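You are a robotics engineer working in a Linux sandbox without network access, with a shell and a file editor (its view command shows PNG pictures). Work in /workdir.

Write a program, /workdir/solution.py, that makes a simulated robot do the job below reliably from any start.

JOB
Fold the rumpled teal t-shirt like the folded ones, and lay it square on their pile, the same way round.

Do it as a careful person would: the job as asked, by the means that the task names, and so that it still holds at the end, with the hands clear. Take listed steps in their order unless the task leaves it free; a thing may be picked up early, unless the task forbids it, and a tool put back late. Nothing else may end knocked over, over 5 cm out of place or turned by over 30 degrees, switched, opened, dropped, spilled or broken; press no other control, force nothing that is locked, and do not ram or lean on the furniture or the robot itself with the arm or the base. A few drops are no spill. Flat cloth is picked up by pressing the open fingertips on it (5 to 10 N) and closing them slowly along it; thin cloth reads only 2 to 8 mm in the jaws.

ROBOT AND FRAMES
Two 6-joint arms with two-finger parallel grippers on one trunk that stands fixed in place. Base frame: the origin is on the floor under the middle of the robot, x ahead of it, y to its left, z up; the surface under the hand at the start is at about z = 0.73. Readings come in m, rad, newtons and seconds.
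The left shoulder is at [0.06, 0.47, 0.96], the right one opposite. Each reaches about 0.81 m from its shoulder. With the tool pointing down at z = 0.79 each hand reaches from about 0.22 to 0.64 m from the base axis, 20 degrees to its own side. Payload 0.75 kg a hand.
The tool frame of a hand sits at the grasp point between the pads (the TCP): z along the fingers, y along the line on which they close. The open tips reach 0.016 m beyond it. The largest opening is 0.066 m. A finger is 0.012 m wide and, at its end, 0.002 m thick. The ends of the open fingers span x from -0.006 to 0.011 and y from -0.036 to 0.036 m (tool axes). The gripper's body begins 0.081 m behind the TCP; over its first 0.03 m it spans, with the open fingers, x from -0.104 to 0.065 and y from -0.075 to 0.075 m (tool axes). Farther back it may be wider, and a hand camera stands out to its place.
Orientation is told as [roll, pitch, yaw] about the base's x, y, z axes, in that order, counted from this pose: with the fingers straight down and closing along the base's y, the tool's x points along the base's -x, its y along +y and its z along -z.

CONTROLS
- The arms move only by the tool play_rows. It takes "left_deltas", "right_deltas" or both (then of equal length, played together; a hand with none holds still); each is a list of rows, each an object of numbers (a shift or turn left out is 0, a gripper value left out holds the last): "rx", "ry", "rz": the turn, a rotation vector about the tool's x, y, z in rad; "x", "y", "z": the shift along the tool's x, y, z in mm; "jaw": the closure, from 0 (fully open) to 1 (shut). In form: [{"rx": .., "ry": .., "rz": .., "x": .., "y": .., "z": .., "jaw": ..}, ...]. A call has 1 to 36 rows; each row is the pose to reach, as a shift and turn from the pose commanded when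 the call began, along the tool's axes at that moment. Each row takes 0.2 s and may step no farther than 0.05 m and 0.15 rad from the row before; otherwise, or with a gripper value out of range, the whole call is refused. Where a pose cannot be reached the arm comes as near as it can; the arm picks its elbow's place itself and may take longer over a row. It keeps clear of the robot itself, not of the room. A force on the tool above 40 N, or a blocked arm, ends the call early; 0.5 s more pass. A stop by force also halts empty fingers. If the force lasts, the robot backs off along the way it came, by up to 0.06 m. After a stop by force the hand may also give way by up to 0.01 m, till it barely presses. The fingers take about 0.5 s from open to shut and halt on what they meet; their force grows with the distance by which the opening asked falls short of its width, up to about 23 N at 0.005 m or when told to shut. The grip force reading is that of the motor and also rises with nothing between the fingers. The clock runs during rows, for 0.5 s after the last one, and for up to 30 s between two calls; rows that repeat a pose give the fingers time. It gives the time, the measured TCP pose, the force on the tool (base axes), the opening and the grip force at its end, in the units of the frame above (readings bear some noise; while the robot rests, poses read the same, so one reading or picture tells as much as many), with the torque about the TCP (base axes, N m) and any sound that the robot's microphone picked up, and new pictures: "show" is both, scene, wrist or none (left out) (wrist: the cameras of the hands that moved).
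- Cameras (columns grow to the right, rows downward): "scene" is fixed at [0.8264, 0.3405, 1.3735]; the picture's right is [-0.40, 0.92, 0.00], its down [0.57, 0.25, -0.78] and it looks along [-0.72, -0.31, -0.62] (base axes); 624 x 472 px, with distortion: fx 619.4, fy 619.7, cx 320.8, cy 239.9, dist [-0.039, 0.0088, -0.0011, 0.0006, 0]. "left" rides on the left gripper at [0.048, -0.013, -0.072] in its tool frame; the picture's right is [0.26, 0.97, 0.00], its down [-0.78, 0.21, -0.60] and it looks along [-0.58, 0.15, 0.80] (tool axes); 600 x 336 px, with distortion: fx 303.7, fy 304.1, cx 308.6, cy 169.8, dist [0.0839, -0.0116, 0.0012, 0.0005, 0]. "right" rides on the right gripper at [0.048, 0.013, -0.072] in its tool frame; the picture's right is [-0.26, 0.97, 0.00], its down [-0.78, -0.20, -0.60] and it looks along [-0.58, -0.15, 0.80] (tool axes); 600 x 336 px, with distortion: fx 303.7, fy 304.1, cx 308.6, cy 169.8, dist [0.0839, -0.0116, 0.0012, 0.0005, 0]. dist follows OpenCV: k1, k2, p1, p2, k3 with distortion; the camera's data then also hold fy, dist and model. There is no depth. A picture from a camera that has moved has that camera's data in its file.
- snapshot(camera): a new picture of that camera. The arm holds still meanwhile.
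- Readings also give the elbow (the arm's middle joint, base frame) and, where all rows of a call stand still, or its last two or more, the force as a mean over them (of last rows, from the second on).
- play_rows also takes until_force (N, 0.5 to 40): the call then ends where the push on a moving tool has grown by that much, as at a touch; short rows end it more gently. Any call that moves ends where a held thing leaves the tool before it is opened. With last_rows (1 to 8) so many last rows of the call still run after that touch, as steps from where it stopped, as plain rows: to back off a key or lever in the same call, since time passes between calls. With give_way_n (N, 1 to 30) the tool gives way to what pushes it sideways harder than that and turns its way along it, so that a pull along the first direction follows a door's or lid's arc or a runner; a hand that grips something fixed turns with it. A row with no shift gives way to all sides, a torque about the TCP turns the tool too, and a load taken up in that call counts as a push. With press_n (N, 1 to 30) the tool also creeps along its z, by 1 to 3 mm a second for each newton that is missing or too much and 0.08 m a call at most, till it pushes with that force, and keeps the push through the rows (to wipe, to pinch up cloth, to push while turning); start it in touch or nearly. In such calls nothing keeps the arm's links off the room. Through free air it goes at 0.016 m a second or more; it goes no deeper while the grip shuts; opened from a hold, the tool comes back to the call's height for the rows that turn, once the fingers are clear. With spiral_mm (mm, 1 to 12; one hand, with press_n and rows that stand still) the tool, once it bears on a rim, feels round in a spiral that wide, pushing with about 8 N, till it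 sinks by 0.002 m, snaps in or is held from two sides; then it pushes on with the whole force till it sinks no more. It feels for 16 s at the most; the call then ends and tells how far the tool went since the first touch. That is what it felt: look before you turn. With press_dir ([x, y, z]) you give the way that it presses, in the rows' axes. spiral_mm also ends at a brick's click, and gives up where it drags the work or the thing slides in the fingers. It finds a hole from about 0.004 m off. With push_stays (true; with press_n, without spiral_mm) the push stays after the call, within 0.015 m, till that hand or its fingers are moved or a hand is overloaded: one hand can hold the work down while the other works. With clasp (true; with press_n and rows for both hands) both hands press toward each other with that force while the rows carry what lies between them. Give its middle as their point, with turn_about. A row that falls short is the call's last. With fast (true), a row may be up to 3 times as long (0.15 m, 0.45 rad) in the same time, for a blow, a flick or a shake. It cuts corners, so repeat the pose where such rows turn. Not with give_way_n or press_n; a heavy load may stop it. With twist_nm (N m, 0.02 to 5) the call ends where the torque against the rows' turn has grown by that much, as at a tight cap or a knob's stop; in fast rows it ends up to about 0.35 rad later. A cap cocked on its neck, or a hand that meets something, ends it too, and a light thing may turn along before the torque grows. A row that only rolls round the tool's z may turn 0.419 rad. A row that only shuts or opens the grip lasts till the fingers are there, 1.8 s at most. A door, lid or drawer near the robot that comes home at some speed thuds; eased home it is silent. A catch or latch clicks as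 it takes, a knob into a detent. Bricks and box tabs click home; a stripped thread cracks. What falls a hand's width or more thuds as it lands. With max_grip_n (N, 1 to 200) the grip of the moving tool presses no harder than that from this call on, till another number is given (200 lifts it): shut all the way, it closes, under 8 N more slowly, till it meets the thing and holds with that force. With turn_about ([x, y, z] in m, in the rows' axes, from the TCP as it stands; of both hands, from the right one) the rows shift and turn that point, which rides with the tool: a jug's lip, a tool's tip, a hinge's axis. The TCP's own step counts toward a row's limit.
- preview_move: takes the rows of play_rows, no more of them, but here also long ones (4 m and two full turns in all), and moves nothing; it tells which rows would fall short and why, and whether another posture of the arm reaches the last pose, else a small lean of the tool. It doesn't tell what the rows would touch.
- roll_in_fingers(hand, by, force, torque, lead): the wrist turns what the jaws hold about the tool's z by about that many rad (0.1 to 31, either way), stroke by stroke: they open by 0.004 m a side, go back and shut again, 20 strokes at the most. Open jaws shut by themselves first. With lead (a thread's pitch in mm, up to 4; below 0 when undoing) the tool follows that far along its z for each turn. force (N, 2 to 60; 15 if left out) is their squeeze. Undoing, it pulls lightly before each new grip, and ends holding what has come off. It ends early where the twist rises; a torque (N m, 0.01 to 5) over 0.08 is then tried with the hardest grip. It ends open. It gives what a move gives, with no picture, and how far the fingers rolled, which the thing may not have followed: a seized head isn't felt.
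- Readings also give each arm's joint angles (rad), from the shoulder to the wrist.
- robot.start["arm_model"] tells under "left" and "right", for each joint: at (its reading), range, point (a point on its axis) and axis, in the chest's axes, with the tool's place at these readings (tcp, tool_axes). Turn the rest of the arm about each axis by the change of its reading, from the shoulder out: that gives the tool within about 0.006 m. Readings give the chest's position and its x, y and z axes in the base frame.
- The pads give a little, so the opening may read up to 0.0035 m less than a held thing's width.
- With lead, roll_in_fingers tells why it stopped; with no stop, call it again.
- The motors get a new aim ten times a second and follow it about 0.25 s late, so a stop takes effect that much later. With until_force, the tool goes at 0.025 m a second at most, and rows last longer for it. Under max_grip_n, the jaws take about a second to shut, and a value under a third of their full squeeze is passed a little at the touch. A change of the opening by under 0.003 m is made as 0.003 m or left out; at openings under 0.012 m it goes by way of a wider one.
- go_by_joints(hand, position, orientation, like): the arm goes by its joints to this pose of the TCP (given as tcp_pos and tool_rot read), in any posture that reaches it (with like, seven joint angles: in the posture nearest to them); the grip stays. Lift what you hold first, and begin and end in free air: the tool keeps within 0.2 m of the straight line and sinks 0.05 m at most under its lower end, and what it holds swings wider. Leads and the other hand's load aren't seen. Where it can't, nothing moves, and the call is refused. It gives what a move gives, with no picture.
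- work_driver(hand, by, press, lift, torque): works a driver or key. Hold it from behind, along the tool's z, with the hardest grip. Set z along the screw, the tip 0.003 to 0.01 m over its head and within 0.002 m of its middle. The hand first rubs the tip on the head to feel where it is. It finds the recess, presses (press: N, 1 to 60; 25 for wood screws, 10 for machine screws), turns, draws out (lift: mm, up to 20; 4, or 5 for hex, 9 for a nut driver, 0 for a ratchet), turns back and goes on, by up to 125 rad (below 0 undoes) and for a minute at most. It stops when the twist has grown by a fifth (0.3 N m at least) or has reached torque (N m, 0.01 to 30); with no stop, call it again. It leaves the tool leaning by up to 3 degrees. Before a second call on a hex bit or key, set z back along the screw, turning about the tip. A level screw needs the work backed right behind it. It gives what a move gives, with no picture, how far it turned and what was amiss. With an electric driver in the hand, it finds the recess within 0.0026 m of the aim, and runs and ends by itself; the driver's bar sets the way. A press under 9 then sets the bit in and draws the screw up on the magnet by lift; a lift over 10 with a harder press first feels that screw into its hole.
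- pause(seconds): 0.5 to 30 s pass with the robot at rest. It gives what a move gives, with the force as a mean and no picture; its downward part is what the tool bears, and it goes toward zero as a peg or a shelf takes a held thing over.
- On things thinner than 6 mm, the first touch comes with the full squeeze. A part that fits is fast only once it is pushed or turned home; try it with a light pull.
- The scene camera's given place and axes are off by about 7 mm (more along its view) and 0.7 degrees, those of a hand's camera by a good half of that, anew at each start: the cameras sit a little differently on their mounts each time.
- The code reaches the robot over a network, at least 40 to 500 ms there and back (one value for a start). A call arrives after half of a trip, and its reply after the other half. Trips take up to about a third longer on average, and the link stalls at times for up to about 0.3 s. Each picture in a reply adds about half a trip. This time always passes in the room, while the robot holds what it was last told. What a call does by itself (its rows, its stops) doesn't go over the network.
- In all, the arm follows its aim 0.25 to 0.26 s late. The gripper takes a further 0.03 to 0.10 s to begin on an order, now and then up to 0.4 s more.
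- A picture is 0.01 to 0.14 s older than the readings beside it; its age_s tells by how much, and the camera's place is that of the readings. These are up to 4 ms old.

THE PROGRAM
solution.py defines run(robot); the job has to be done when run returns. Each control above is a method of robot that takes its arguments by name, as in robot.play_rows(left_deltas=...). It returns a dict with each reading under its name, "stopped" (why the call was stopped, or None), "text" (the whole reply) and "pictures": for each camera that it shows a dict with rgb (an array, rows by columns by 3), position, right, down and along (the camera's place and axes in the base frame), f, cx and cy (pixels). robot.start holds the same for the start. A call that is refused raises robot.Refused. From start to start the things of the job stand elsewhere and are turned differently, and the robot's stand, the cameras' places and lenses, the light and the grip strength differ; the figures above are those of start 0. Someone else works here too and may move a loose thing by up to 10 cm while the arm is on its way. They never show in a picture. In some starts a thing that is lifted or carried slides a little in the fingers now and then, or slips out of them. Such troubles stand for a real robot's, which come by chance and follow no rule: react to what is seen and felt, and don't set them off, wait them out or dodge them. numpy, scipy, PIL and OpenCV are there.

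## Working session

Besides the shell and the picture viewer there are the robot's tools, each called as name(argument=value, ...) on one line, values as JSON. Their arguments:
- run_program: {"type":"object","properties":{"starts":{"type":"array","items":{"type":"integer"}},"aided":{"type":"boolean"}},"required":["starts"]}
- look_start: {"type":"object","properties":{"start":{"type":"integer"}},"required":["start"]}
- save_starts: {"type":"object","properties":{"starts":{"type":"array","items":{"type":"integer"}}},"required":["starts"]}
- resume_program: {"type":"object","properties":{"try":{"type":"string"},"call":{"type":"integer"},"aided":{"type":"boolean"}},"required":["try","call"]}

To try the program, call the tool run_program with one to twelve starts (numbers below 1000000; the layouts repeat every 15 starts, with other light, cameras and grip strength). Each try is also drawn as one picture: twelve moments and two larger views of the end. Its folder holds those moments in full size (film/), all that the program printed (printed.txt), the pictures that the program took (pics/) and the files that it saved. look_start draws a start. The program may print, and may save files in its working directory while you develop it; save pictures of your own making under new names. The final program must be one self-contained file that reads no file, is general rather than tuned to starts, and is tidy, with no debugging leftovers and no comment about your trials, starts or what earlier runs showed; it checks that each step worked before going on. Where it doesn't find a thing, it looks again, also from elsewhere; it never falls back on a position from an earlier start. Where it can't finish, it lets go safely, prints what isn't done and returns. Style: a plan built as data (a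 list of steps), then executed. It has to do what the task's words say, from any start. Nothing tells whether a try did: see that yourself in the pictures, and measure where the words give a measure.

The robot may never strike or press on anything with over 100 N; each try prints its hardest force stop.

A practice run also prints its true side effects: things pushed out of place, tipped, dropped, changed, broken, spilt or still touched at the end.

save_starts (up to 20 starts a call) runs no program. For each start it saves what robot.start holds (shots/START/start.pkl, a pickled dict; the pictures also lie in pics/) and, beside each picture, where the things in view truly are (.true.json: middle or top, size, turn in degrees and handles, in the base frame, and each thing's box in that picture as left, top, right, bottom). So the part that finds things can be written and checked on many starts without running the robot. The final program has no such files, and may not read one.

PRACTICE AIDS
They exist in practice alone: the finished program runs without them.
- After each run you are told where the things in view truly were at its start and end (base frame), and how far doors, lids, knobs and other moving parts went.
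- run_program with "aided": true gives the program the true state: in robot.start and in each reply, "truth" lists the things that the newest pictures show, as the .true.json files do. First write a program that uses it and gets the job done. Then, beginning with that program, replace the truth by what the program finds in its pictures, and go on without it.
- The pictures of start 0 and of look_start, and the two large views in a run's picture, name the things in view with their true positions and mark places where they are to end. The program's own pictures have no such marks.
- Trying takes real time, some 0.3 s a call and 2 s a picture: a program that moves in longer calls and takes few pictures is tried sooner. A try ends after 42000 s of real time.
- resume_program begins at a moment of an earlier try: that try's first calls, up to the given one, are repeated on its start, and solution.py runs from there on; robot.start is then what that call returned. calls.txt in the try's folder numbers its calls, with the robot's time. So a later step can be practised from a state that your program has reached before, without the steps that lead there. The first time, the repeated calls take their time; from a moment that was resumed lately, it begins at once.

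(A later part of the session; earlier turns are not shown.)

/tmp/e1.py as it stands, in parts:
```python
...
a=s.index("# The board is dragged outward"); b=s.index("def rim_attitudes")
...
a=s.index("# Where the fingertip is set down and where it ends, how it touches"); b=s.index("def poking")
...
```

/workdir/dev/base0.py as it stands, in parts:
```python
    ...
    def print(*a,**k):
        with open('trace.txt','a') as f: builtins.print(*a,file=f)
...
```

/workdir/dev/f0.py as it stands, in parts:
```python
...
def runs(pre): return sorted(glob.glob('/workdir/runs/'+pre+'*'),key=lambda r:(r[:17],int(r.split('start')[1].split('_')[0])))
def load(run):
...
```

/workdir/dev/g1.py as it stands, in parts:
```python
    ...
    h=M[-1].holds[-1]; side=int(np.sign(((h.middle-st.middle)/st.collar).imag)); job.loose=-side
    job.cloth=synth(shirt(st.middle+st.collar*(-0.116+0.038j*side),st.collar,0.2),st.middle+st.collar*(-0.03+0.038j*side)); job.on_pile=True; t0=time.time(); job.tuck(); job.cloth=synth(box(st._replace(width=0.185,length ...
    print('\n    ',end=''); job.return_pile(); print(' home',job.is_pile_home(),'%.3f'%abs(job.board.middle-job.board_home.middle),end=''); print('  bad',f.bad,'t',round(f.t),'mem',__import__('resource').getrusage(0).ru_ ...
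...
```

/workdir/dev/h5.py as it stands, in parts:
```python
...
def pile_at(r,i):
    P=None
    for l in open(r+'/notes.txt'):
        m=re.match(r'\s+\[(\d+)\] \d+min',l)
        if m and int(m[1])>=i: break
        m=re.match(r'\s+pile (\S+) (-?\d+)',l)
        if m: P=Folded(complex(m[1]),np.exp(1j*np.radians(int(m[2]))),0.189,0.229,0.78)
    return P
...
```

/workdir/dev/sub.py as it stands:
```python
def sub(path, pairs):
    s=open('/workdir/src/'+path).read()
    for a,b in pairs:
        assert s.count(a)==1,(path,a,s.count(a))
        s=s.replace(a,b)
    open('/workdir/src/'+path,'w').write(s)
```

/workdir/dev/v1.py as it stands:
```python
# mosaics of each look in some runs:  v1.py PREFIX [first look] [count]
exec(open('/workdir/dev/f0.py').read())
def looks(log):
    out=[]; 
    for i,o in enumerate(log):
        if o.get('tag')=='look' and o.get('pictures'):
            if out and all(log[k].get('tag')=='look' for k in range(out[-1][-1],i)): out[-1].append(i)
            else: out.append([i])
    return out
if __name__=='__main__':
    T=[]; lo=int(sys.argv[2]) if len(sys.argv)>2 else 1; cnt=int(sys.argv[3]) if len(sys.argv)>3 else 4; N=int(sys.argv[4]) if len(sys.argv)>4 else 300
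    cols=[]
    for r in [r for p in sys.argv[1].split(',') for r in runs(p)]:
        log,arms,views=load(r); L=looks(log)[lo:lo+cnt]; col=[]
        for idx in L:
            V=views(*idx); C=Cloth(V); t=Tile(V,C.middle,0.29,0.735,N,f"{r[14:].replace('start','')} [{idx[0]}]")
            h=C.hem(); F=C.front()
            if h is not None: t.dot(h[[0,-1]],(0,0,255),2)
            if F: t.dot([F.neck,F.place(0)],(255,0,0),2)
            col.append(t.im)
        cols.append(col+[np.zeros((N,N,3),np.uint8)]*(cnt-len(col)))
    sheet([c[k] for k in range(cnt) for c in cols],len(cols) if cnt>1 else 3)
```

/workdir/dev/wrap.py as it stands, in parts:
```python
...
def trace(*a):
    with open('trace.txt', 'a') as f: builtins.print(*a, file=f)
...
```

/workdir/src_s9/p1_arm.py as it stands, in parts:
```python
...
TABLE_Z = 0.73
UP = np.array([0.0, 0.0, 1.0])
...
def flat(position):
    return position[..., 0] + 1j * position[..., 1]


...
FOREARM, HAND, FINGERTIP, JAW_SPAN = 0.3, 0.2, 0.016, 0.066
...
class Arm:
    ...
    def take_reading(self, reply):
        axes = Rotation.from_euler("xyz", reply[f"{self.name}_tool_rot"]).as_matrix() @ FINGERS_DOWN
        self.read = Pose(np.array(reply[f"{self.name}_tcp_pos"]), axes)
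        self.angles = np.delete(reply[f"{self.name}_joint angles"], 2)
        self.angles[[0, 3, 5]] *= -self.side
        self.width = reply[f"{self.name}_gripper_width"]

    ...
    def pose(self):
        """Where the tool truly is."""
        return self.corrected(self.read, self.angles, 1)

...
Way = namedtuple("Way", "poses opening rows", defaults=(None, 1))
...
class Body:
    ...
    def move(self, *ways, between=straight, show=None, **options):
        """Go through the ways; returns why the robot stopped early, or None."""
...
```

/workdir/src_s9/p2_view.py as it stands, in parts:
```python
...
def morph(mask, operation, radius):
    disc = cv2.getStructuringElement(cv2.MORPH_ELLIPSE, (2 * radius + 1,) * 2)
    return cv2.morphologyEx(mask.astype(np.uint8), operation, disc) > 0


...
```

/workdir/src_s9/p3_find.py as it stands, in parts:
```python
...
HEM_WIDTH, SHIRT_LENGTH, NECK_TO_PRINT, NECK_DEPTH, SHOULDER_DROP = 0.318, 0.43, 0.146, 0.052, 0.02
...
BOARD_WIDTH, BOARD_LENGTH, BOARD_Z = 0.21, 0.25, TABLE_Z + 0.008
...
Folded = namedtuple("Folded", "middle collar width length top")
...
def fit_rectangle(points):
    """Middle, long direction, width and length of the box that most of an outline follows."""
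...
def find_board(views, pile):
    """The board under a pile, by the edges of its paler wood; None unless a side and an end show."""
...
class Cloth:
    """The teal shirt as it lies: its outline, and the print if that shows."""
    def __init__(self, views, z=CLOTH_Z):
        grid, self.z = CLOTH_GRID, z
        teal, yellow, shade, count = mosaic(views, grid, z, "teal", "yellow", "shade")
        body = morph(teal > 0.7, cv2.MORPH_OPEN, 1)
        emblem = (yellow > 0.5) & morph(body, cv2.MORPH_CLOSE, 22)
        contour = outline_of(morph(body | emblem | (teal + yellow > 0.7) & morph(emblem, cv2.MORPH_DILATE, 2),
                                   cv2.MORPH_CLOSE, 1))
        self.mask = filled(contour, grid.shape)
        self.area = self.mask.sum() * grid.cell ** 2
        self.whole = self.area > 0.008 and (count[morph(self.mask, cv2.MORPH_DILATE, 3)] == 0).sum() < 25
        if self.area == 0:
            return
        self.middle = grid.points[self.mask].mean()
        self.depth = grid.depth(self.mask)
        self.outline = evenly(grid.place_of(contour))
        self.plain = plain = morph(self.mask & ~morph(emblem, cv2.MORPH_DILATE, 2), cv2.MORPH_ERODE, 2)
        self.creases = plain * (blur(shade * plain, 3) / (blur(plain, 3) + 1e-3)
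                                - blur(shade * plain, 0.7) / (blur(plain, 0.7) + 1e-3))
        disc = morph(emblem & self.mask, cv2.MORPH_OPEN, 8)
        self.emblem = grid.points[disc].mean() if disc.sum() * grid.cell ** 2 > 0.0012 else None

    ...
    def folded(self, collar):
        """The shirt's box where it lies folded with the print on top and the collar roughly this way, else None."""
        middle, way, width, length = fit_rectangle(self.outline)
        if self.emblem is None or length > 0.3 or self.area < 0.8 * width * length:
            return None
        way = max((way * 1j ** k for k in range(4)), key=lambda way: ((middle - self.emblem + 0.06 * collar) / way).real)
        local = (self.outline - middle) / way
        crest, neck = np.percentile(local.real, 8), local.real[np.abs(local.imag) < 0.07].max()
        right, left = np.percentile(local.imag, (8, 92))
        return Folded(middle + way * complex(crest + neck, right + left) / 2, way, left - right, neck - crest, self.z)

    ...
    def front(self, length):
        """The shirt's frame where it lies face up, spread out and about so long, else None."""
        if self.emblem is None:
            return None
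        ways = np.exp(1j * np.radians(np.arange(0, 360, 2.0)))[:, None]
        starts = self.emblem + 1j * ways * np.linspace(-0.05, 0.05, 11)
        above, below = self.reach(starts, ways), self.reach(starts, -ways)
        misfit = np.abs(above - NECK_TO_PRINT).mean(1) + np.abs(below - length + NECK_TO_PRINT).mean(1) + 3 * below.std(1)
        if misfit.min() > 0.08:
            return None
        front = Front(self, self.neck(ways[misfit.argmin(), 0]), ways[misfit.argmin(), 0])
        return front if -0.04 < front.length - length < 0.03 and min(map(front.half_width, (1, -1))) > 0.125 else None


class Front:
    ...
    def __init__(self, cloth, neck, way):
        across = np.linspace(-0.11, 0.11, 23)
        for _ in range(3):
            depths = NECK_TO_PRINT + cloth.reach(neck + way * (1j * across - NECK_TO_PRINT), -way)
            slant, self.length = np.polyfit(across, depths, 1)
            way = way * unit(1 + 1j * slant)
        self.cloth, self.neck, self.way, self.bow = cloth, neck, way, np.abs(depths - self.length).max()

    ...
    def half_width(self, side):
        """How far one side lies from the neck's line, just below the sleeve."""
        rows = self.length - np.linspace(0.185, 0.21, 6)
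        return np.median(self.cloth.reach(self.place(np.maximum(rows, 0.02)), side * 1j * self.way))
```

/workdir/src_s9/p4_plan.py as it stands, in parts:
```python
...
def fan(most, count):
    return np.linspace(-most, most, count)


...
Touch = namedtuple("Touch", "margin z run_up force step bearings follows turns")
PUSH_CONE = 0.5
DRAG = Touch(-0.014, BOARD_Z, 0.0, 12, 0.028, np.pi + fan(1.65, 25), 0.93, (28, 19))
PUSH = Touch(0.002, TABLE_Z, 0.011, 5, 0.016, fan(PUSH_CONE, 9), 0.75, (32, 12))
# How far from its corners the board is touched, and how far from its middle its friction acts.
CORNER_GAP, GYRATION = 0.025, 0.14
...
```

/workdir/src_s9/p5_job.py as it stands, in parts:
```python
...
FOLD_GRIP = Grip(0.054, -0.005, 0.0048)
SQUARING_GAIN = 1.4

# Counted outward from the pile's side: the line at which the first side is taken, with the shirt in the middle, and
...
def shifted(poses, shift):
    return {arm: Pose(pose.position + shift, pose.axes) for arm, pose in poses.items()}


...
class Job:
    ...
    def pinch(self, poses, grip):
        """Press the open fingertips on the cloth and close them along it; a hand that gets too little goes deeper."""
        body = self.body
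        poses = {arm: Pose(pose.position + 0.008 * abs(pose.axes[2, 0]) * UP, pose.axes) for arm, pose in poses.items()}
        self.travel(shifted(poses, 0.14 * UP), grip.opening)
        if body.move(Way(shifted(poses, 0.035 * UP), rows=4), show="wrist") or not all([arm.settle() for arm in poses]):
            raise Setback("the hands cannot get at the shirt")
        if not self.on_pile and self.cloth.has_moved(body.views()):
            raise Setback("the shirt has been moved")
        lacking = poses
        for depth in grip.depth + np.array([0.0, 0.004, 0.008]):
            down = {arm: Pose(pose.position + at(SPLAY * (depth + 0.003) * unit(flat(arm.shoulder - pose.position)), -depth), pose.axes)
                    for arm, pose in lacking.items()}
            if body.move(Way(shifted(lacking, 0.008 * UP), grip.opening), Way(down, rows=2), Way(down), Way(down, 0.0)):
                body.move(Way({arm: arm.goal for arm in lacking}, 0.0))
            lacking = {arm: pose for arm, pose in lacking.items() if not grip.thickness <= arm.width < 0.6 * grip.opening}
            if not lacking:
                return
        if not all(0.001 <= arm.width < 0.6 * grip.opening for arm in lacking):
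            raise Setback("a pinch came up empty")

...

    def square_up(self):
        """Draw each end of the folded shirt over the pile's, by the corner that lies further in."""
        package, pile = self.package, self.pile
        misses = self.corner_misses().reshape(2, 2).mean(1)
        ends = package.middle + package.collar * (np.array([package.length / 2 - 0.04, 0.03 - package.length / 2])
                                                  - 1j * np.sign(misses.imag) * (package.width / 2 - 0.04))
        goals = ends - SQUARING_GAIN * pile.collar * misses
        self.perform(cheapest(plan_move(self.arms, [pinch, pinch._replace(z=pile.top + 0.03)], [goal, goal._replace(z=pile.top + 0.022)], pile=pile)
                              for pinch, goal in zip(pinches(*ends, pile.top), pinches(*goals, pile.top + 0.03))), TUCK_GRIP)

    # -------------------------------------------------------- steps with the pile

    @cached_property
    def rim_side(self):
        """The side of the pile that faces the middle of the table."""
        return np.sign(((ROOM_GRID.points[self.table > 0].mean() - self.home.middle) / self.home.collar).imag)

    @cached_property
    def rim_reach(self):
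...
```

View /workdir/viz/a.png

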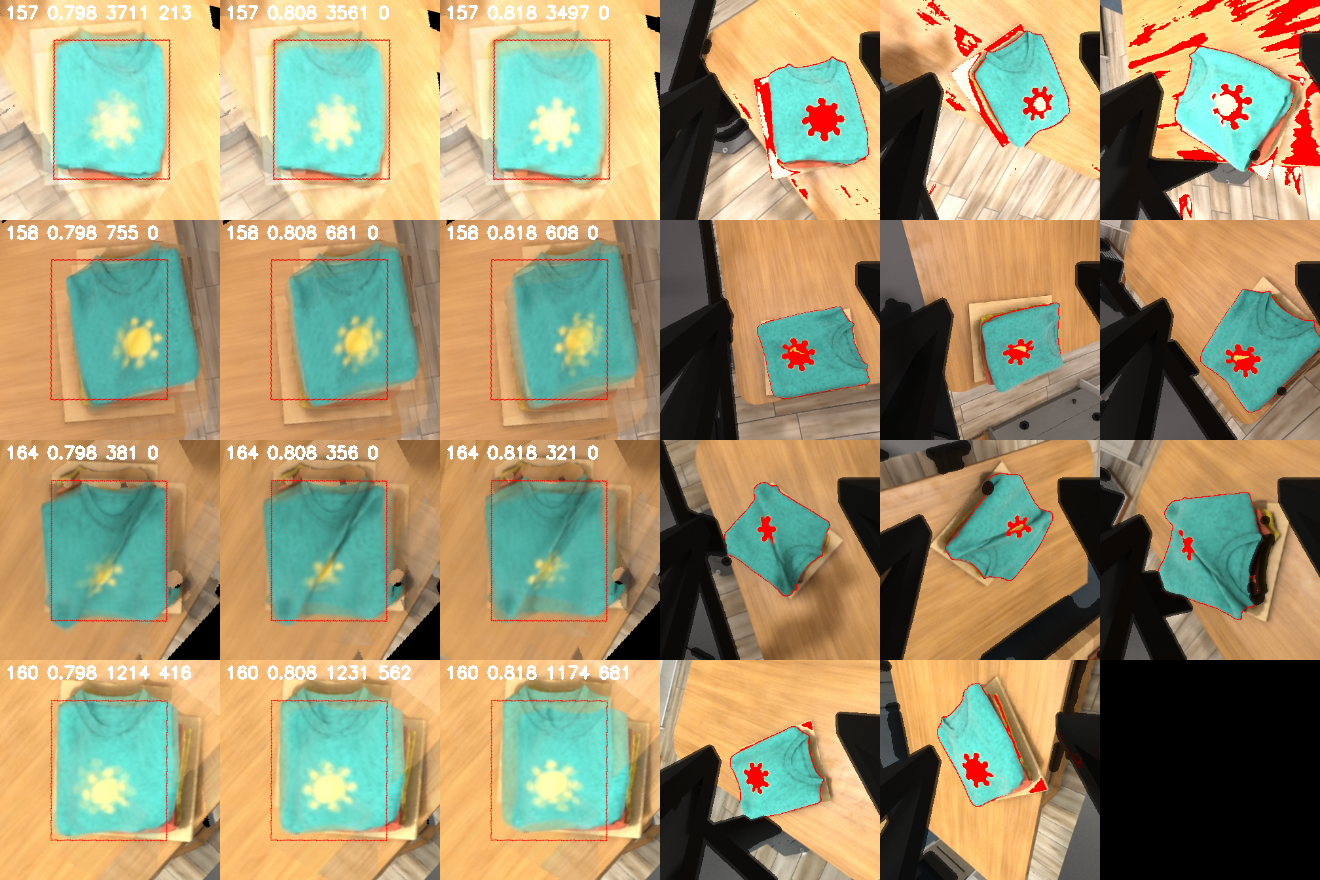

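```bash
cd /workdir; cat > dev/m2.py <<'EOF'
# board found in on-pile looks against the board found in the last pile measurement, and truth
exec(open("/workdir/dev/h5.py").read().split("\nif __name__")[0])
for r in [r for p in sys.argv[1].split(',') for r in runs(p)]:
    log,arms,views=load(r); L=open(r+'/notes.txt').read().split('\n')
    def tb(i):
        tr={x['name']:x for o in log[:i+1] for x in o.get('truth',[])}
        return [Folded(complex(*tr[k]['centre'][:2]),np.exp(1j*np.radians(tr[k]['yaw']+90)),0,0,0) for k in ('linen board','folded orange t-shirt')]
    ref=None
    for l in L:
        m=re.match(r'\s+\[(\d+)\] \d+min',l)
        if not m: continue
        i=int(m[1]); last=max(k for k in range(i) if log[k]['tag']=='pile' or k==0)
        if not any(log[k]['tag'] in ('stack','tuck','square') for k in range(last,i)): continue
        P=pile_at(r,i)
        if ref is None or ref[0]!=last:
            ks=[k for k in range(last-5,last+1) if log[k]['tag']=='pile' and log[k].get('pictures')]; ref=(last,find_board(views(*ks),P),tb(last))
        V=views(*range(i-2,i+1))[-3:]; B=find_board(V,P); t=tb(i); f=lambda a,b:f'{(a.middle-b.middle)/P.collar*1000:6.0f} {np.degrees(np.angle(a.collar/b.collar)):3.0f}'
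        print(r[14:17],r[-3:],i,log[i-5]['tag'],'true board',f(t[0],ref[2][0]),'orange',f(t[1],ref[2][1]),'| seen',f(B,ref[1]) if B and ref[1] else None,flush=True)
EOF
python dev/m2.py 037,039 2>&1
```

```text
037 135 106 stack true board   0+0j   0 orange   0+0j   0 | seen None
037 135 116 tuck true board   0+0j   0 orange  -0-1j   0 | seen   0+0j   0
037 137 93 stack true board   0+0j   0 orange   0+0j   0 | seen None
037 137 104 tuck true board   0+0j   0 orange   0+0j   0 | seen  -0-3j   1
037 139 98 stack true board   0+0j   0 orange   0-1j   0 | seen  -0+2j   1
037 139 109 tuck true board   0-1j   0 orange  -0-2j   0 | seen   0+0j   1
037 140 93 stack true board   0+0j   0 orange   0+0j   0 | seen  -1-1j   0
037 140 104 tuck true board   0+0j   0 orange   1-2j   0 | seen   0+0j   0
037 144 93 stack true board  -0+0j  -0 orange  -0+0j  -0 | seen None
037 144 104 tuck true board  -0+0j  -0 orange  -0+0j  -0 | seen  -1-1j  -0
037 149 122 stack true board   1-1j   0 orange   0+0j   0 | seen None
037 149 133 tuck true board   0+0j   0 orange   0+0j   0 | seen   0+3j  -0
039 151 114 stack true board   0+0j  -0 orange   0+0j   0 | seen None
039 151 125 tuck true board   0+0j  -0 orange   1-1j   0 | seen   0+0j   1
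039 151 138 stack true board   0+0j  -0 orange   1-1j   0 | seen  -1-1j  -0
039 151 149 tuck true board   0+0j  -0 orange   0+0j   0 | seen   0+0j  -0
039 153 99 stack true board  -0+0j  -0 orange  -0+0j  -0 | seen None
039 153 110 tuck true board  -0+0j  -0 orange  -0+0j  -0 | seen   2-1j   0
039 153 121 stack true board  -0+0j  -0 orange   8+7j  -4 | seen   3+1j   0
039 153 132 tuck true board  -0+0j  -0 orange   8+8j  -4 | seen   2-1j   0
039 153 142 square true board -6+13j   1 orange  3+22j  -4 | seen -3+14j   0
039 153 153 square true board -6+13j   1 orange  3+22j  -4 | seen -3+14j   0
039 154 112 stack true board   0+0j   0 orange   0+0j   0 | seen   0-2j   0
039 154 123 tuck true board   0-1j   0 orange   0-2j   0 | seen   0-2j   0
039 154 134 square true board   0-1j   0 orange   0-2j   0 | seen   0-2j   0
039 154 144 square true board   0-1j   0 orange   0-2j   1 | seen   0-2j   0
039 154 156 stack true board   0-1j   0 orange   0-2j   1 | seen None
039 154 167 tuck true board  1-18j   2 orange  2-22j   3 | seen  2-20j   2
039 155 124 stack true board  -0+0j  -0 orange  -0+0j  -0 | seen None
039 155 134 tuck true board  -0+0j  -0 orange  -1-1j  -0 | seen   1-3j  -0
039 155 144 stack true board  -1-1j  -0 orange  -1-1j  -0 | seen None
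039 155 154 tuck true board  -1-1j  -0 orange  -1-1j  -0 | seen   1-3j  -0
039 157 121 stack true board   0+0j   0 orange   0+0j   0 | seen   0+2j   0
039 157 131 tuck true board   0+0j   0 orange  -0-1j   0 | seen   0+0j   0
039 158 108 stack true board   0+0j  -0 orange   0+0j   0 | seen   0+0j  -1
039 158 118 tuck true board   0+0j  -0 orange   0+0j   0 | seen   0+0j  -1
039 158 128 stack true board   1-1j  -0 orange   1-5j  -2 | seen None
039 158 138 tuck true board   1-1j  -0 orange   1-5j  -1 | seen   1-1j  -1
039 160 91 stack true board  -0+0j  -0 orange  -0+0j  -0 | seen  -1-4j   1
039 160 102 tuck true board  -0+0j  -0 orange  -0+0j  -0 | seen  -1-4j  -0
039 160 114 square true board  -0+0j  -0 orange  -0+0j  -0 | seen  -1-4j   1
039 160 125 square true board   1-1j  -0 orange  -0+0j  -0 | seen  -3-3j   1
039 161 117 stack true board   0+0j  -0 orange   0+0j   1 | seen None
039 161 128 tuck true board   0+0j  -0 orange   0+0j   1 | seen   0+0j  -1
039 161 139 stack true board   0+0j  -0 orange  -1-1j   1 | seen None
039 161 150 tuck true board   0+0j  -0 orange   0+0j   1 | seen  -0-3j  -0
039 162 125 stack true board  -0+0j  -0 orange  -0+0j  -0 | seen None
039 162 136 tuck true board  -0+0j  -0 orange  -0+0j  -0 | seen  -1-2j  -0
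039 162 147 square true board  -0+0j  -0 orange  -1-1j  -0 | seen  -0+0j  -0
039 162 157 square true board  -0+0j  -0 orange   6+0j  -4 | seen  -0+0j  -0
039 163 100 stack true board   0+0j   0 orange   0+0j   0 | seen  -2-1j   0
039 163 111 tuck true board   0+0j   0 orange  -0-1j   0 | seen  -2-1j   0
039 163 122 stack true board   0+0j   0 orange   1-4j  -1 | seen -1-14j   1
039 163 133 tuck true board   0+0j   0 orange   1-4j  -1 | seen  -2-1j   0
039 164 128 stack true board  -0+0j  -0 orange  -0+0j  -0 | seen None
039 164 138 tuck true board  -0+0j  -0 orange  -0+0j  -0 | seen  -1-2j  -1
039 164 148 square true board  -0+0j  -0 orange  -0+0j  -0 | seen None
039 164 158 square true board  -0+0j  -0 orange  -0+0j   1 | seen  -0+0j  -1
```

```bash
cd /workdir; cat > dev/m3.py <<'EOF'
# by vision: edges before and after the tuck at each end; commanded pinch and release
exec(open("/workdir/dev/h5.py").read().split("\nif __name__")[0])
ROWS=[]
for r in [r for p in sys.argv[1].split(',') for r in runs(p)]:
    log,arms,views=load(r); L=open(r+'/trace.txt').read().split('\n'); last=0; cur={}; prev=None
    def see(i):
        P=pile_at(r,i); C=Cloth(views(*range(i-2,i+1))[-3:],0.798); loc=(C.outline-P.middle)/P.collar*1000
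        E=[(np.median(loc.imag[(abs(loc.real-a)<15)&(loc.imag<0)]),np.median(loc.imag[(abs(loc.real-a)<15)&(loc.imag>0)])) for a in (65,-75)]
        return np.array(E),(C.emblem-P.middle)/P.collar*1000 if C.emblem else np.nan*1j
    for l in L:
        m=re.match(r'\[(\d+)\]',l)
        if m: last=int(m[1])
        elif re.match(r'##\s+(grip|held)',l) and log[last]['tag'] in ('stack','tuck'):
            o=log[last]; P=pile_at(r,last); T=[]
            for arm in arms:
                arm.take_reading(o); p=arm.pose(); tip=p.position+FINGERTIP*p.axes[:,2]
                T.append(((flat(tip)-P.middle)/P.collar*1000,flat(p.axes[:,2])/P.collar,tip[2]*1000-780,arm.width*1000))
            cur[o['tag']+l[7:11]]=sorted(T,key=lambda t:-t[0].real)
        elif re.match(r'##\s+\[\d+\] \d+min',l):
            if 'stackheld' in cur and 'S' not in cur: cur['S']=see(last)
            elif 'tuckheld' in cur:
                if 'S' in cur: cur['T']=see(last); ROWS.append((r[14:17]+'_'+r[-3:],cur))
                cur={}
pickle.dump(ROWS,open('/tmp/rows3.pkl','wb'))
for n,c in ROWS:
    s=-int(np.sign(c['stackheld'][0][0].imag)); f=(0,1)[s<0]
    print(n,' || '.join(f"st {s*c['stackheld'][k][0].imag:4.0f} -> {s*c['S'][0][k][f]:4.0f} | pinch {s*c['tuckgrip'][k][0].imag:3.0f} w {c['tuckgrip'][k][3]:.1f} rel {s*c['tuckheld'][k][0].imag:3.0f} ln {s*c['tuckheld'][k][1].imag:5.2f} z {c['tuckheld'][k][2]:2.0f} -> {s*c['T'][0][k][f]:4.0f} {s*c['T'][0][k][1-f]:3.0f}" for k in (0,1)),f"print {s*c['S'][1].imag:3.0f} {s*c['T'][1].imag:3.0f}",flush=True)
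EOF
python dev/m3.py 037,039 2>&1 | cut -c1-230
```

```text
037_135 st  -97 -> -116 | pinch  59 w 4.2 rel  72 ln -0.45 z 24 ->  -97  85 || st  -92 ->  -53 | pinch  56 w 6.7 rel  76 ln -0.29 z  9 ->  -90  82 print -43  -6
037_137 st  -93 -> -110 | pinch  48 w 4.4 rel  73 ln -0.29 z 17 ->  -95  87 || st  -90 -> -119 | pinch  50 w 4.0 rel  70 ln -0.37 z 13 -> -104  83 print -48  -8
037_139 st  -91 -> -119 | pinch  65 w 3.1 rel  76 ln  0.16 z 15 ->  -68  85 || st  -95 -> -126 | pinch  65 w 3.8 rel  72 ln -0.25 z 14 ->  -82  87 print -42  -4
037_140 st  -95 -> -112 | pinch  62 w 4.6 rel  75 ln -0.15 z 12 ->  -74  89 || st  -97 -> -122 | pinch  67 w 6.6 rel  74 ln -0.37 z 18 ->  -84  94 print -38   7
037_144 st  -97 -> -118 | pinch  57 w 4.4 rel  73 ln -0.15 z 15 ->  -92  83 || st -100 -> -124 | pinch  63 w 6.7 rel  76 ln -0.37 z 23 -> -100  85 print -41   1
037_149 st  -95 -> -117 | pinch  48 w 5.2 rel  74 ln -0.29 z 20 -> -101  93 || st  -92 -> -134 | pinch  51 w 3.0 rel  74 ln -0.35 z 15 -> -125  80 print -46  -2
039_151 st  -95 -> -109 | pinch  54 w 4.4 rel  75 ln -0.15 z 17 -> -101  89 || st  -96 -> -125 | pinch  53 w 3.4 rel  74 ln -0.42 z 22 -> -107  86 print -36   3
039_151 st  -97 -> -113 | pinch  53 w 4.5 rel  74 ln -0.15 z 18 ->  -99  96 || st  -94 -> -114 | pinch  50 w 8.4 rel  73 ln -0.42 z 23 -> -109  88 print -23  15
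039_153 st  -97 -> -124 | pinch  50 w 3.6 rel  75 ln -0.44 z 20 -> -108  84 || st  -97 -> -126 | pinch  53 w 4.3 rel  75 ln -0.38 z 21 -> -124  88 print -44   0
039_153 st  -94 -> -113 | pinch  52 w 6.7 rel  72 ln -0.44 z 19 -> -100  90 || st -105 -> -111 | pinch  50 w 6.5 rel  77 ln -0.37 z 20 -> -111  96 print -13  21
039_154 st  -91 -> -114 | pinch  62 w 5.0 rel  78 ln  0.18 z 17 ->  -73  95 || st  -97 -> -113 | pinch  62 w 3.5 rel  80 ln -0.43 z  6 ->  -78  92 print -29  14
039_154 st  -97 -> -124 | pinch  58 w 5.0 rel  76 ln  0.17 z 18 ->  -72  92 || st  -98 -> -124 | pinch  56 w 4.0 rel  82 ln -0.30 z  1 ->  -90  79 print -47  -0
039_155 st  -95 -> -122 | pinch  59 w 4.8 rel  74 ln -0.30 z 15 ->  -95  87 || st  -97 -> -126 | pinch  62 w 5.1 rel  78 ln -0.38 z 18 -> -101  86 print -44  -6
039_155 st -104 -> -131 | pinch  50 w 5.4 rel  78 ln -0.30 z 14 -> -111  88 || st  -99 -> -128 | pinch  52 w 3.4 rel  76 ln -0.43 z 15 -> -107  84 print -50  -6
039_157 st  -95 -> -112 | pinch  51 w 4.6 rel  73 ln  0.15 z 15 ->  -91  83 || st  -94 -> -112 | pinch  51 w 3.6 rel  69 ln -0.03 z  6 ->  -93  79 print -36 nan
039_158 st  -98 -> -120 | pinch  54 w 5.6 rel  73 ln  0.13 z 17 -> -104  89 || st  -98 -> -123 | pinch  56 w 8.1 rel  74 ln -0.37 z 22 -> -107  89 print -44 -11
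039_158 st -101 -> -120 | pinch  56 w 7.0 rel  73 ln  0.14 z 18 ->  -95  90 || st  -94 -> -119 | pinch  62 w 4.8 rel  75 ln -0.37 z 23 ->  -96  93 print -40  -6
039_160 st  -97 -> -112 | pinch  55 w 4.7 rel  70 ln -0.16 z 15 -> -101  82 || st  -96 -> -138 | pinch  58 w 4.0 rel  75 ln -0.37 z 23 ->  -98  84 print -37   7
039_161 st -100 -> -118 | pinch  51 w 4.2 rel  73 ln -0.03 z  5 -> -106  83 || st  -97 -> -123 | pinch  54 w 4.6 rel  76 ln -0.37 z 22 ->  -97  87 print -47  -3
039_161 st -101 -> -122 | pinch  50 w 4.8 rel  73 ln -0.03 z  4 -> -106  88 || st  -97 -> -130 | pinch  53 w 4.4 rel  76 ln -0.37 z 23 -> -110  89 print -47  -5
039_162 st  -97 -> -114 | pinch  53 w 3.4 rel  74 ln -0.31 z 22 -> -102  86 || st  -97 -> -120 | pinch  52 w 4.3 rel  74 ln -0.37 z 25 -> -109  89 print -42   5
039_163 st  -98 -> -113 | pinch  55 w 5.6 rel  75 ln  0.14 z 15 ->  -94  89 || st  -91 -> -113 | pinch  63 w 4.0 rel  77 ln -0.38 z 20 ->  -88  94 print -34   3
039_163 st -102 -> -123 | pinch  53 w 4.6 rel  71 ln  0.14 z 18 -> -103  93 || st  -92 -> -120 | pinch  56 w 3.3 rel  79 ln -0.38 z 24 ->  -98  90 print -43  -6
039_164 st  -97 -> -116 | pinch  51 w 4.6 rel  73 ln -0.44 z 20 -> -103  86 || st  -97 -> -125 | pinch  52 w 5.8 rel  75 ln -0.37 z 21 -> -115  85 print -45 -14
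```

```bash
cd /workdir; cat dev/x9.py; echo ------; cat dev/z.py; echo -----; cat runs/039_start154/notes.txt | cut -c1-200 | head -60; head -5 runs/039_start154/calls.txt; sed -n 110,118p runs/039_start154/calls.txt | cut -c1-200
```

```text
def run(robot):
    robot = Logged(robot); instrument(robot); job = Job(robot); inner = robot.play_rows
    def play(**k):
        if robot.tag in SCENE: k['show'] = 'both' if k.get('show') else 'scene'
        return inner(**k)
    robot.play_rows = play
    try: script(job, robot)
    except Exception: note(traceback.format_exc()[-700:])
    finally: save(job, robot); note(teal_truth(robot), rigid(robot))
    plain_print(open('notes.txt').read()[-100:])
------
SCENE = (); PILES = {139: (0.412-0.156j, -14), 140: (0.416-0.207j, -43), 149: (0.387-0.249j, -44), 144: (0.408-0.203j, -48), 137: (0.382-0.222j, -41), 135: (0.557-0.135j, 112)}
def true_state(robot):
    tr = {x['name']: x for o in robot.log for x in o.get('truth', [])}
    O, T = tr['folded orange t-shirt'], tr['small teal t-shirt']; m = complex(*O['centre'][:2]); c = np.exp(1j*np.radians(O['yaw']+90))
    loc = lambda p: (complex(*p[:2])-m)/c*1000
    return ' '.join([f'ctr {loc(T["centre"]):.0f} top {T["top_z"]} neck {loc(T["neck"]):.0f} C', *[f'{p:.0f}' for p in sorted((loc(p) for p in T['corners']), key=np.angle)], 'own', *[f'{loc(p):.0f}/{p[2]*1000-780:.0f}' for p in T['own_corners']]])
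def ready(job, robot):
    m, a = PILES[START]; pile = job.home._replace(middle=m, collar=np.exp(1j*np.radians(a)))
    job.board = carried(job.board, job.pile, pile); job.pile = pile; job.pile_moved = True
    job.samples.update((v.arm, v) for v in job.body.views())
def stepwise(job, robot):
    inner = job.body.move
    def move(*ways, **k):
        if robot.tag != 'tuck' or len(ways) < 3 or k: return inner(*ways, **k)
        for w in ways:
            s = inner(w, show='both')
            note('     ', *[f"{(flat(p.position + FINGERTIP*p.axes[:,2])-job.pile.middle)/job.pile.collar*1000:.0f}/{(p.position + FINGERTIP*p.axes[:,2])[2]*1000-780:.0f}" for p in (a.pose() for a in job.arms)], true_state(robot))
            if s: return s
    job.body.move = move
def script(job, robot):
    ready(job, robot); job.on_pile, job.loose = True, 1; job.look(); note(true_state(robot))
    stepwise(job, robot); job.tuck(); job.look(); note(true_state(robot))
-----
    pile (0.792-0.357j) 46 b[0.794, -0.349]-46 o[0.793, -0.356]-45
  [21] 4min A 0.027
shake_out
    cost 1.4+9.0 [0.45-0.02j 0.31+0.j  ] [161.  90.]
    grip [0.0045, 0.0037]
    span 0.44
    held [0.004, 0.0032]
  [32] 11min A 0.091 hem
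lay_flat
    cost 1.9+0.3 [0.53+0.01j 0.31+0.j  ] [106.  90.]
    grip [0.0025, 0.0022]
    held [0.0025, 0.002]
  [41] 14min A 0.141 hem flat L 0.437 hw 0.159 0.148 bow 0.002 emb 0.002 over -0.002
halve
    cost 3.3+19.3 [0.49-0.01j 0.45+0.22j] [89. 10.]
    grip [0.0045, 0.0067]
    held [0.0035, 0.003]
  [60] 20min A 0.076 half L 0.235 hw 0.158 0.167 bow 0.006 emb -0.002 over -0.002
draw_pile
    pile (0.792-0.356j) 46 b[0.794, -0.349]-46 o[0.793, -0.356]-45
    [66] slide Dr1 sh0 (-0.1+0.091j) (-0.069+0.158j) -> (0.645-0.318j) 30
    pile (0.647-0.331j) 32 b[0.649, -0.325]-60 o[0.649, -0.332]-58
    [74] slide Dr1 sh0 (-0.1+0.091j) (-0.069+0.158j) -> (0.514-0.257j) 15
    pile (0.517-0.264j) 20 b[0.521, -0.258]-71 o[0.52, -0.265]-70
    [82] slide Dr1 sh0 (-0.1+0.091j) (-0.024+0.17j) -> (0.427-0.152j) -2
    pile (0.419-0.164j) -2 b[0.425, -0.16]-94 o[0.422, -0.167]-93
    [90] slide Dl1 sh0 (-0.1+0.091j) (-0.027+0.061j) -> (0.4-0.115j) -10
    pile (0.387-0.121j) -11 b[0.391, -0.117]-102 o[0.388, -0.126]-100
  [102] 22min A 0.075 half L 0.236 hw 0.157 0.168 bow 0.008 emb -0.003 over -0.002
stack
    cost 6.7+3.3 [0.38+0.13j 0.37-0.22j] [102. 169.]
    grip [0.0085, 0.0053]
    held [0.0022, 0.0053]
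  [112] 29min A 0.047 pkg 0.233x0.218 out 0.010 off (0.006+0.003j) 0.00
      T ctr 8+0j top 0.812 neck 122-28j C -90-107j 119-105j 36+195j -79+126j b[0.391, -0.117]-102 o[0.388, -0.126]-100 loose 1.0 print 17-29j -0+24j -0-17j 12-17j 12+24j
tuck
    cost 2.8+0.0 [0.4 -0.07j 0.39-0.04j] [169. 169.]
    grip [0.0035, 0.005]
    held [0.0032, 0.005]
  [123] 36min A 0.037 pkg 0.171x0.234 out 0.002 off (-0+0.011j) 0.05
      T ctr -4+15j top 0.824 neck 107+19j C -102-70j 117-59j 97+99j -115+88j b[0.391, -0.118]-102 o[0.388, -0.128]-100 loose 1.0 print 7+15j -3+7j 6+28j 3+15j -6-6j
return_pile
SPOIL ((-0.012+0.006j), (-0.012+0.006j))
    cost 11.4+0.0 [0.38-0.15j 0.39-0.17j] [172. 172.]
    grip [0.0035, 0.0043]
    held [0.0035, 0.004]
  [134] 43min A 0.036 pkg 0.170x0.241 out 0.003 off (0.008+0.002j) 0.09
      T ctr 1+3j top 0.822 neck 114+4j C -78-84j 122-70j 100+86j -114+65j b[0.391, -0.118]-102 o[0.388, -0.128]-100 loose 1.0 print 11-8j 6+1j 20+24j 11+3j -4-20j
SQUARE
    cost 0.1+0.0 [0.39-0.12j 0.38-0.12j] [146. 137.]
    grip [0.0088, 0.0063]
    held [0.0083, 0.005]
  [144] 52min A 0.034 pkg 0.163x0.237 out 0.006 off (-0.004+0.001j) -0.02
      T ctr -13+5j top 0.824 neck 93-17j C -104-63j 101-87j 79+84j -113+92j b[0.391, -0.118]-102 o[0.388, -0.128]-99 loose 1.0 print -5+2j 1-15j -2+13j -8+17j -5-11j
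stack
    cost 22.9+4.5 [0.36-0.18j 0.37-0.22j] [167. 169.]
    grip [0.006, 0.0065]
    held [0.0053, 0.006]
  [156] 59min A 0.046 pkg 0.223x0.218 out 0.014 off (0.003-0.014j) 0.04
      T ctr 7-14j top 0.814 neck 117-57j C -90-117j 120-120j 43+163j -75+118j b[0.391, -0.118]-102 o[0.388, -0.128]-99 loose 1.0 print 18-48j -8+6j 1-24j 14-34j 4-3j
1 4.2 s play_rows
2 7.2 s play_rows
3 9.7 s play_rows
4 11.6 s play_rows
5 13.5 s play_rows
110 409.4 s play_rows
111 412.6 s play_rows
112 417.4 s play_rows
113 420.0 s play_rows
114 427.2 s play_rows
115 428.6 s play_rows
116 435.2 s play_rows
117 437.6 s play_rows
118 439.4 s play_rows
```

```bash
cd /workdir; cut -c1-160 runs/039_start156/notes.txt | head -130; python dev/j4.py 039_start156:32+41+50+60+70+80 330 3 2>&1 | tail -2; cat dev/j4.py
```

```text
    pile (0.373-0.515j) -1 b[0.386, -0.507]-92 o[0.381, -0.512]-91
  [21] 3min A 0.028
shake_out
    cost 0.2+0.1 [0.39+0.j   0.29-0.06j] [107.  90.]
    grip [0.0058, 0.0043]
    span 0.44
    held [0.005, 0.004]
  [32] 11min A 0.085 hem
lay_flat
    cost 1.1+0.1 [0.51-0.05j 0.25-0.04j] [104.  90.]
    grip [0.0022, 0.0029]
    held [0.0018, 0.0029]
  [41] 14min A 0.125 hem flat L 0.403 hw 0.220 0.128 bow 0.115 emb 0.036 over 0.011
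halve
    cost 1.3+7.1 [0.41-0.08j 0.45+0.18j] [103.   2.]
    grip [0.004, 0.004]
    held [0.004, 0.0022]
  [52] 21min A 0.072 half L 0.220 hw 0.188 0.181 bow 0.015 emb -0.011 over -0.005
fetch
    cost 52.8+9.2 [0.66+0.03j 0.29-0.16j] [-153. -153.]
    grip [0.0389]
  setback: a pinch came up empty
    held [0.0389]
  [61] 21min A 0.072 half L 0.220 hw 0.189 0.183 bow 0.016 emb -0.012 over -0.005
fetch
    cost 52.5+9.5 [0.66+0.03j 0.29-0.16j] [-153. -153.]
    grip [0.0389]
  setback: a pinch came up empty
    held [0.0389]
  [70] 22min A 0.072 half L 0.220 hw 0.188 0.183 bow 0.017 emb -0.013 over -0.005
fetch
    cost 52.2+9.2 [0.66+0.03j 0.29-0.16j] [-153. -153.]
    grip [0.0389]
  setback: a pinch came up empty
    held [0.0389]
  [79] 22min A 0.072 half L 0.220 hw 0.188 0.183 bow 0.015 emb -0.013 over -0.005
fetch
    cost 53.5+9.5 [0.66+0.03j 0.29-0.16j] [-153. -153.]
    grip [0.04]
  setback: a pinch came up empty
    held [0.04]
  [90] 22min A 0.072 half L 0.220 hw 0.189 0.182 bow 0.015 emb -0.012 over -0.005
fetch
    cost 52.7+9.7 [0.66+0.03j 0.29-0.16j] [-153. -153.]
    grip [0.0389]
  setback: a pinch came up empty
    held [0.0389]
  [99] 23min A 0.072 half L 0.220 hw 0.189 0.182 bow 0.014 emb -0.012 over -0.005
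fetch
    cost 55.3+9.6 [0.66+0.03j 0.29-0.16j] [-153. -153.]
    grip [0.0389]
  setback: a pinch came up empty
    held [0.0389]
  [108] 23min A 0.072 half L 0.220 hw 0.189 0.182 bow 0.015 emb -0.012 over -0.005
fetch
    cost 55.3+9.7 [0.66+0.03j 0.29-0.16j] [-153. -153.]
    grip [0.04]
  setback: a pinch came up empty
    held [0.04]
  [118] 23min A 0.072 half L 0.220 hw 0.188 0.182 bow 0.014 emb -0.012 over -0.005
fetch
    cost 53.2+9.5 [0.66+0.03j 0.29-0.16j] [-153. -153.]
    grip [0.0389]
  setback: a pinch came up empty
    held [0.0389]
  [127] 23min A 0.072 half L 0.220 hw 0.188 0.182 bow 0.013 emb -0.012 over -0.005
fetch
    cost 46.2+9.5 [0.66+0.03j 0.29-0.16j] [-153. -153.]
    grip [0.0396]
  setback: a pinch came up empty
    held [0.0396]
  [136] 24min A 0.072 half L 0.220 hw 0.189 0.182 bow 0.015 emb -0.012 over -0.005
fetch
    cost 52.3+9.4 [0.66+0.03j 0.29-0.16j] [-153. -153.]
    grip [0.0396]
  setback: a pinch came up empty
    held [0.0396]
  [145] 24min A 0.072 half L 0.220 hw 0.188 0.182 bow 0.017 emb -0.012 over -0.005
fetch
    cost 51.6+9.7 [0.66+0.03j 0.29-0.16j] [-153. -153.]
    grip [0.04]
  setback: a pinch came up empty
    held [0.04]
  [155] 24min A 0.072 half L 0.220 hw 0.187 0.182 bow 0.016 emb -0.013 over -0.005
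fetch
    cost 55.3+9.7 [0.66+0.03j 0.29-0.16j] [-153. -153.]
    grip [0.0]
  setback: a pinch came up empty
    held [0.0]
  [167] 25min A 0.072 half L 0.220 hw 0.189 0.181 bow 0.013 emb -0.011 over -0.005
fetch
    cost 52.3+9.5 [0.66+0.03j 0.29-0.16j] [-153. -153.]
    grip [0.0]
  setback: a pinch came up empty
    held [0.0]
  [177] 25min A 0.072 half L 0.220 hw 0.189 0.181 bow 0.015 emb -0.010 over -0.005
fetch
    cost 53.4+9.2 [0.66+0.03j 0.29-0.16j] [-153. -153.]
    grip [0.0389]
  setback: a pinch came up empty
    held [0.0389]
  [186] 25min A 0.072 half L 0.221 hw 0.185 0.182 bow 0.012 emb -0.015 over -0.005
draw_pile
    pile (0.373-0.516j) -2 b[0.386, -0.507]-92 o[0.381, -0.512]-91
    [190] slide Dr1 sh0 (-0.1+0.091j) (0.069+0.158j) -> (0.39-0.402j) -30
    pile (0.386-0.406j) -30 b[0.4, -0.401]-120 o[0.394, -0.403]-119
    [198] slide Dr1 sh0 (-0.1+0.091j) 0.102j -> (0.41-0.332j) -44
    pile (0.398-0.332j) -47 b[0.411, -0.329]-138 o[0.404, -0.329]-137
    [206] slide Pr1 sh0 (0.138-0.081j) (-0.147+0.018j) -> (0.381-0.233j) -67
    pile (0.36-0.227j) -58 b[0.37, -0.218]-151 o[0.365, -0.224]-148
  [216] 27min A 0.072 half L 0.221 hw 0.186 0.183 bow 0.018 emb -0.013 over -0.006
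fetch
    pile (0.359-0.228j) -58 b[0.37, -0.218]-151 o[0.365, -0.224]-148
    [220] slide Pr2 sh0 (-0.138-0.024j) (0.177-0.045j) -> (0.429-0.355j) -51
    pile (0.43-0.34j) -43 b[0.443, -0.335]-133 o[0.436, -0.337]-132
    [228] slide Pr2 sh0 (-0.067+0.118j) (-0-0.148j) -> (0.387-0.431j) -27
    pile (0.385-0.436j) -26 b[0.397, -0.434]-115 o[0.392, -0.433]-116
    [236] slide Pr1 sh0 (-0.099+0.118j) (-0.018-0.147j) -> (0.381-0.514j) -1
    pile (0.379-0.523j) -3 b[0.392, -0.521]-90 o[0.387, -0.518]-93
  [246] 28min A 0.072 half L 0.221 hw 0.189 0.181 bow 0.013 emb -0.011 over -0.005
fetch
    cost 54.1+9.5 [0.66+0.03j 0.29-0.16j] [-153. -153.]
    grip [0.0389]
  setback: a pinch came up empty
    held [0.0389]
  [255] 29min A 0.072 half L 0.220 hw 0.189 0.181 bow 0.016 emb -0.012 over -0.005
fetch
    cost 46.2+9.5 [0.66+0.03j 0.29-0.16j] [-153. -153.]
    grip [0.0]
  setback: a pinch came up empty
             ~^^^
KeyError: 50
# looks on the table with the shirt's frame and true corners: RUN:call+call size cols
exec(open('/workdir/dev/v1.py').read().split("if __name__")[0])
T=[]; N=int(sys.argv[2])
for spec in sys.argv[1].split(','):
    r,ks=spec.split(':'); r=runs(r)[0]; log,arms,views=load(r); L={idx[-1]:idx for idx in looks(log)}
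    for i in map(int,ks.split('+')):
        V=views(*L[i]); C=Cloth(V); t=Tile(V,C.middle,float(os.environ.get('H',0.29)),0.737,N,f'{r[-3:]} [{i}] A {C.area:.3f}')
        F=C.front(SHIRT_LENGTH) or C.front(0.225); tr=[x for o in log[:i+1] for x in o.get('truth',[]) if 'teal' in x['name']]
        h=C.hem()
        if h is not None: t.dot(h[[0,-1]],(0,0,255),4)
        if F: t.dot([F.neck,F.place(0)],(255,0,0),3)
        if tr:
            t.dot(np.array([complex(*p[:2]) for p in tr[-1].get('own_corners',[])+[tr[-1]['neck']]]),(255,0,255),2)
            if F: print(r[-3:],i,'L',round(F.length,3),'true neck',np.round((complex(*tr[-1]['neck'][:2])-F.neck)/F.way,3),'emblem',np.round((C.emblem-F.neck)/F.way,3),np.round([(complex(*p[:2])-F.neck)/F.way for p in tr[-1]['own_corners']],3))
        T.append(t)
sheet(T,int(sys.argv[3]))
```

```bash
cd /workdir; cat dev/sub.py; cat > /tmp/e1.py <<'EOF'
exec(open('/workdir/dev/sub.py').read())
sub('p3_find.py',[
("""        disc = morph(emblem & self.mask, cv2.MORPH_OPEN, 8)
""","""        disc = morph(morph(emblem, cv2.MORPH_CLOSE, 13) & (teal < 0.5) & self.mask, cv2.MORPH_OPEN, 8)
"""),
("""        \"\"\"The shirt's box where it lies folded with the print on top and the collar roughly this way, else None.\"\"\"
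        middle, way, width, length = fit_rectangle(self.outline)
        if self.emblem is None or length > 0.3 or self.area < 0.8 * width * length:
            return None
        way = max((way * 1j ** k for k in range(4)), key=lambda way: ((middle - self.emblem + 0.06 * collar) / way).real)
""","""        \"\"\"The shirt's box where it lies folded, given the rough way of its collar; else None.\"\"\"
        middle, way, width, length = fit_rectangle(self.outline)
        if length > 0.3 or self.area < 0.8 * width * length:
            return None
        way = max((way * 1j ** k for k in range(4)), key=lambda way: (collar / way).real)
"""),
("""        across = np.linspace(-0.11, 0.11, 23)
""","""        across = np.linspace(-0.1, 0.1, 21)
"""),
("""        return front if -0.04 < front.length - length < 0.03 and min(map(front.half_width, (1, -1))) > 0.125 else None
""","""        widths = np.array([front.half_width(side) for side in (1, -1)])
        fits = -0.03 < front.length - length < 0.03 and front.bow < 0.015
        return front if fits and widths.min() > 0.135 and widths.max() < 0.195 and widths.sum() > 0.295 else None
"""),
])
sub('p4_plan.py',[
("""DRAG = Touch(-0.014, BOARD_Z, 0.0, 12, 0.028, np.pi + fan(1.65, 25), 0.93, (28, 19))
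PUSH = Touch(0.002, TABLE_Z, 0.011, 5, 0.016, fan(PUSH_CONE, 9), 0.75, (32, 12))
""","""DRAG = Touch(-0.014, BOARD_Z, 0.0, 12, 0.022, np.pi + fan(1.65, 25), 0.93, (28, 19))
PUSH = Touch(0.002, TABLE_Z, 0.011, 5, 0.011, fan(PUSH_CONE, 9), 0.7, (28, 28))
"""),
])
s=open('/workdir/src/p5_job.py').read()
a=s.index('    def square_up(self):'); b=s.index('    # -------------------------------------------------------- steps with the pile')
s=s[:a]+s[b:]
open('/workdir/src/p5_job.py','w').write(s)
sub('p5_job.py',[
("SQUARING_GAIN = 1.4\n",""),
("""            if body.move(Way(shifted(lacking, 0.008 * UP), grip.opening), Way(down, rows=2), Way(down), Way(down, 0.0)):
                body.move(Way({arm: arm.goal for arm in lacking}, 0.0))
""","""            stopped = body.move(Way(shifted(lacking, 0.008 * UP), grip.opening), Way(down, rows=2), Way(down), Way(down, 0.0))
            if stopped or any(arm.width > 0.6 * grip.opening for arm in lacking):
                body.move(Way({arm: arm.goal for arm in lacking}, 0.0))
"""),
])
EOF
python /tmp/e1.py; sed -i 's/job.square_up(); //' dev/g1.py
cat > dev/m4.py <<'EOF'
# all looks: emblem, front, half, hem with the present code
exec(open('/workdir/dev/v1.py').read().split("if __name__")[0])
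import re
for r in [r for p in sys.argv[1].split(',') for r in runs(p)]:
    log,arms,views=load(r); out=[]; L={idx[-1]:idx for idx in looks(log)}; n=0
    for l in open(r+'/notes.txt'):
        m=re.match(r'\s+\[(\d+)\] \d+min(.*)',l)
        if not m or int(m[1]) not in L: continue
        i=int(m[1]); V=views(*L[i]); n+=1
        if n>12: break
        if len(V)<=4: C=Cloth(V[-3:],0.798); out.append(f'{i}:P'+('e' if C.emblem else '!')+('' if C.whole else ' part')); continue
        C=Cloth(V); s=f'{i}:'+('e' if C.emblem else '')
        if C.area>0.1: F=C.front(SHIRT_LENGTH); s+='F' if F else ('-f!' if 'flat' in m[2] else '')
        elif C.area>0.055: F=Cloth(V,0.74).front(0.225); s+='H' if F else ('-h!' if 'half' in m[2] else '')
        out.append(s)
    print(r[14:],*out,flush=True)
EOF
python dev/m4.py 036,037,039
```

```text
def sub(path, pairs):
    s=open('/workdir/src/'+path).read()
    for a,b in pairs:
        assert s.count(a)==1,(path,a,s.count(a))
        s=s.replace(a,b)
    open('/workdir/src/'+path,'w').write(s)
036_start121
036_start122
036_start124
036_start127
036_start132
036_start133
037_start135 21: 32: 41:eF 50:eH 96:eH 106:Pe 116:Pe 154:Pe
037_start137 21: 32: 41:eF 51:eH 83:eH 93:Pe 104:Pe 147:
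037_start139 21: 32: 41:eF 50:eH 88:eH 98:Pe 109:Pe 198:
037_start140 21: 32: 41:eF 51:eH 83:eH 93:Pe 104:Pe 136:Pe
037_start144 21: 32: 41:eF 51:eH 83:eH 93:Pe 104:Pe 152:Pe
037_start149 21: 42: 52:eF 72:eH 112:eH 122:Pe part 133:Pe part 238:Pe 290:
039_start151 21: 32: 41:eF 50:eH 104:eH 114:Pe 125:Pe 138:Pe 149:Pe 203:Pe
039_start153 21: 32: 41:eF 51:eH 89:eH 99:Pe 110:Pe 121:Pe 132:Pe 142:Pe 153:Pe 191:Pe
039_start154 21: 32: 41:eF 60:eH 102:eH 112:Pe 123:Pe 134:Pe 144:Pe 156:Pe 167:Pe 231:Pe
039_start155 21: 32: 41:eF 51:eH 114:eH 124:Pe 134:Pe 144:Pe 154:Pe 192:Pe
039_start156 21: 32: 41:e-f! 52:eH 61:eH 70:eH 79:e-h! 90:eH 99:e-h! 108:eH 118:eH 127:eH
039_start157 21: 32: 41: 50:eF 59:eH 105:eH 111:eH 121:Pe 131:Pe
039_start158 21: 32: 41:eF 50:eH 98:eH 108:Pe 118:Pe 128:Pe 138:Pe 178:Pe
039_start160 21: 32: 41:eF 50:eH 80:eH 91:Pe 102:Pe 114:Pe 125:Pe 163:Pe
039_start161 21: 30: 41: 50:eF 60:eF 69:eH 107:eH 117:Pe 128:Pe 139:Pe 150:Pe 196:Pe
039_start162 21: 32: 41:eF 51:eH 115:eH 125:Pe 136:Pe 147:Pe 157:Pe 199:Pe
039_start163 21: 32: 41:eF 50:eH 90:eH 100:Pe 111:Pe 122:Pe 133:Pe 165:Pe
039_start164 34: 45: 54:eF 74:eH 117:eH 128:Pe 138:Pe 148:Pe 158:P!
```

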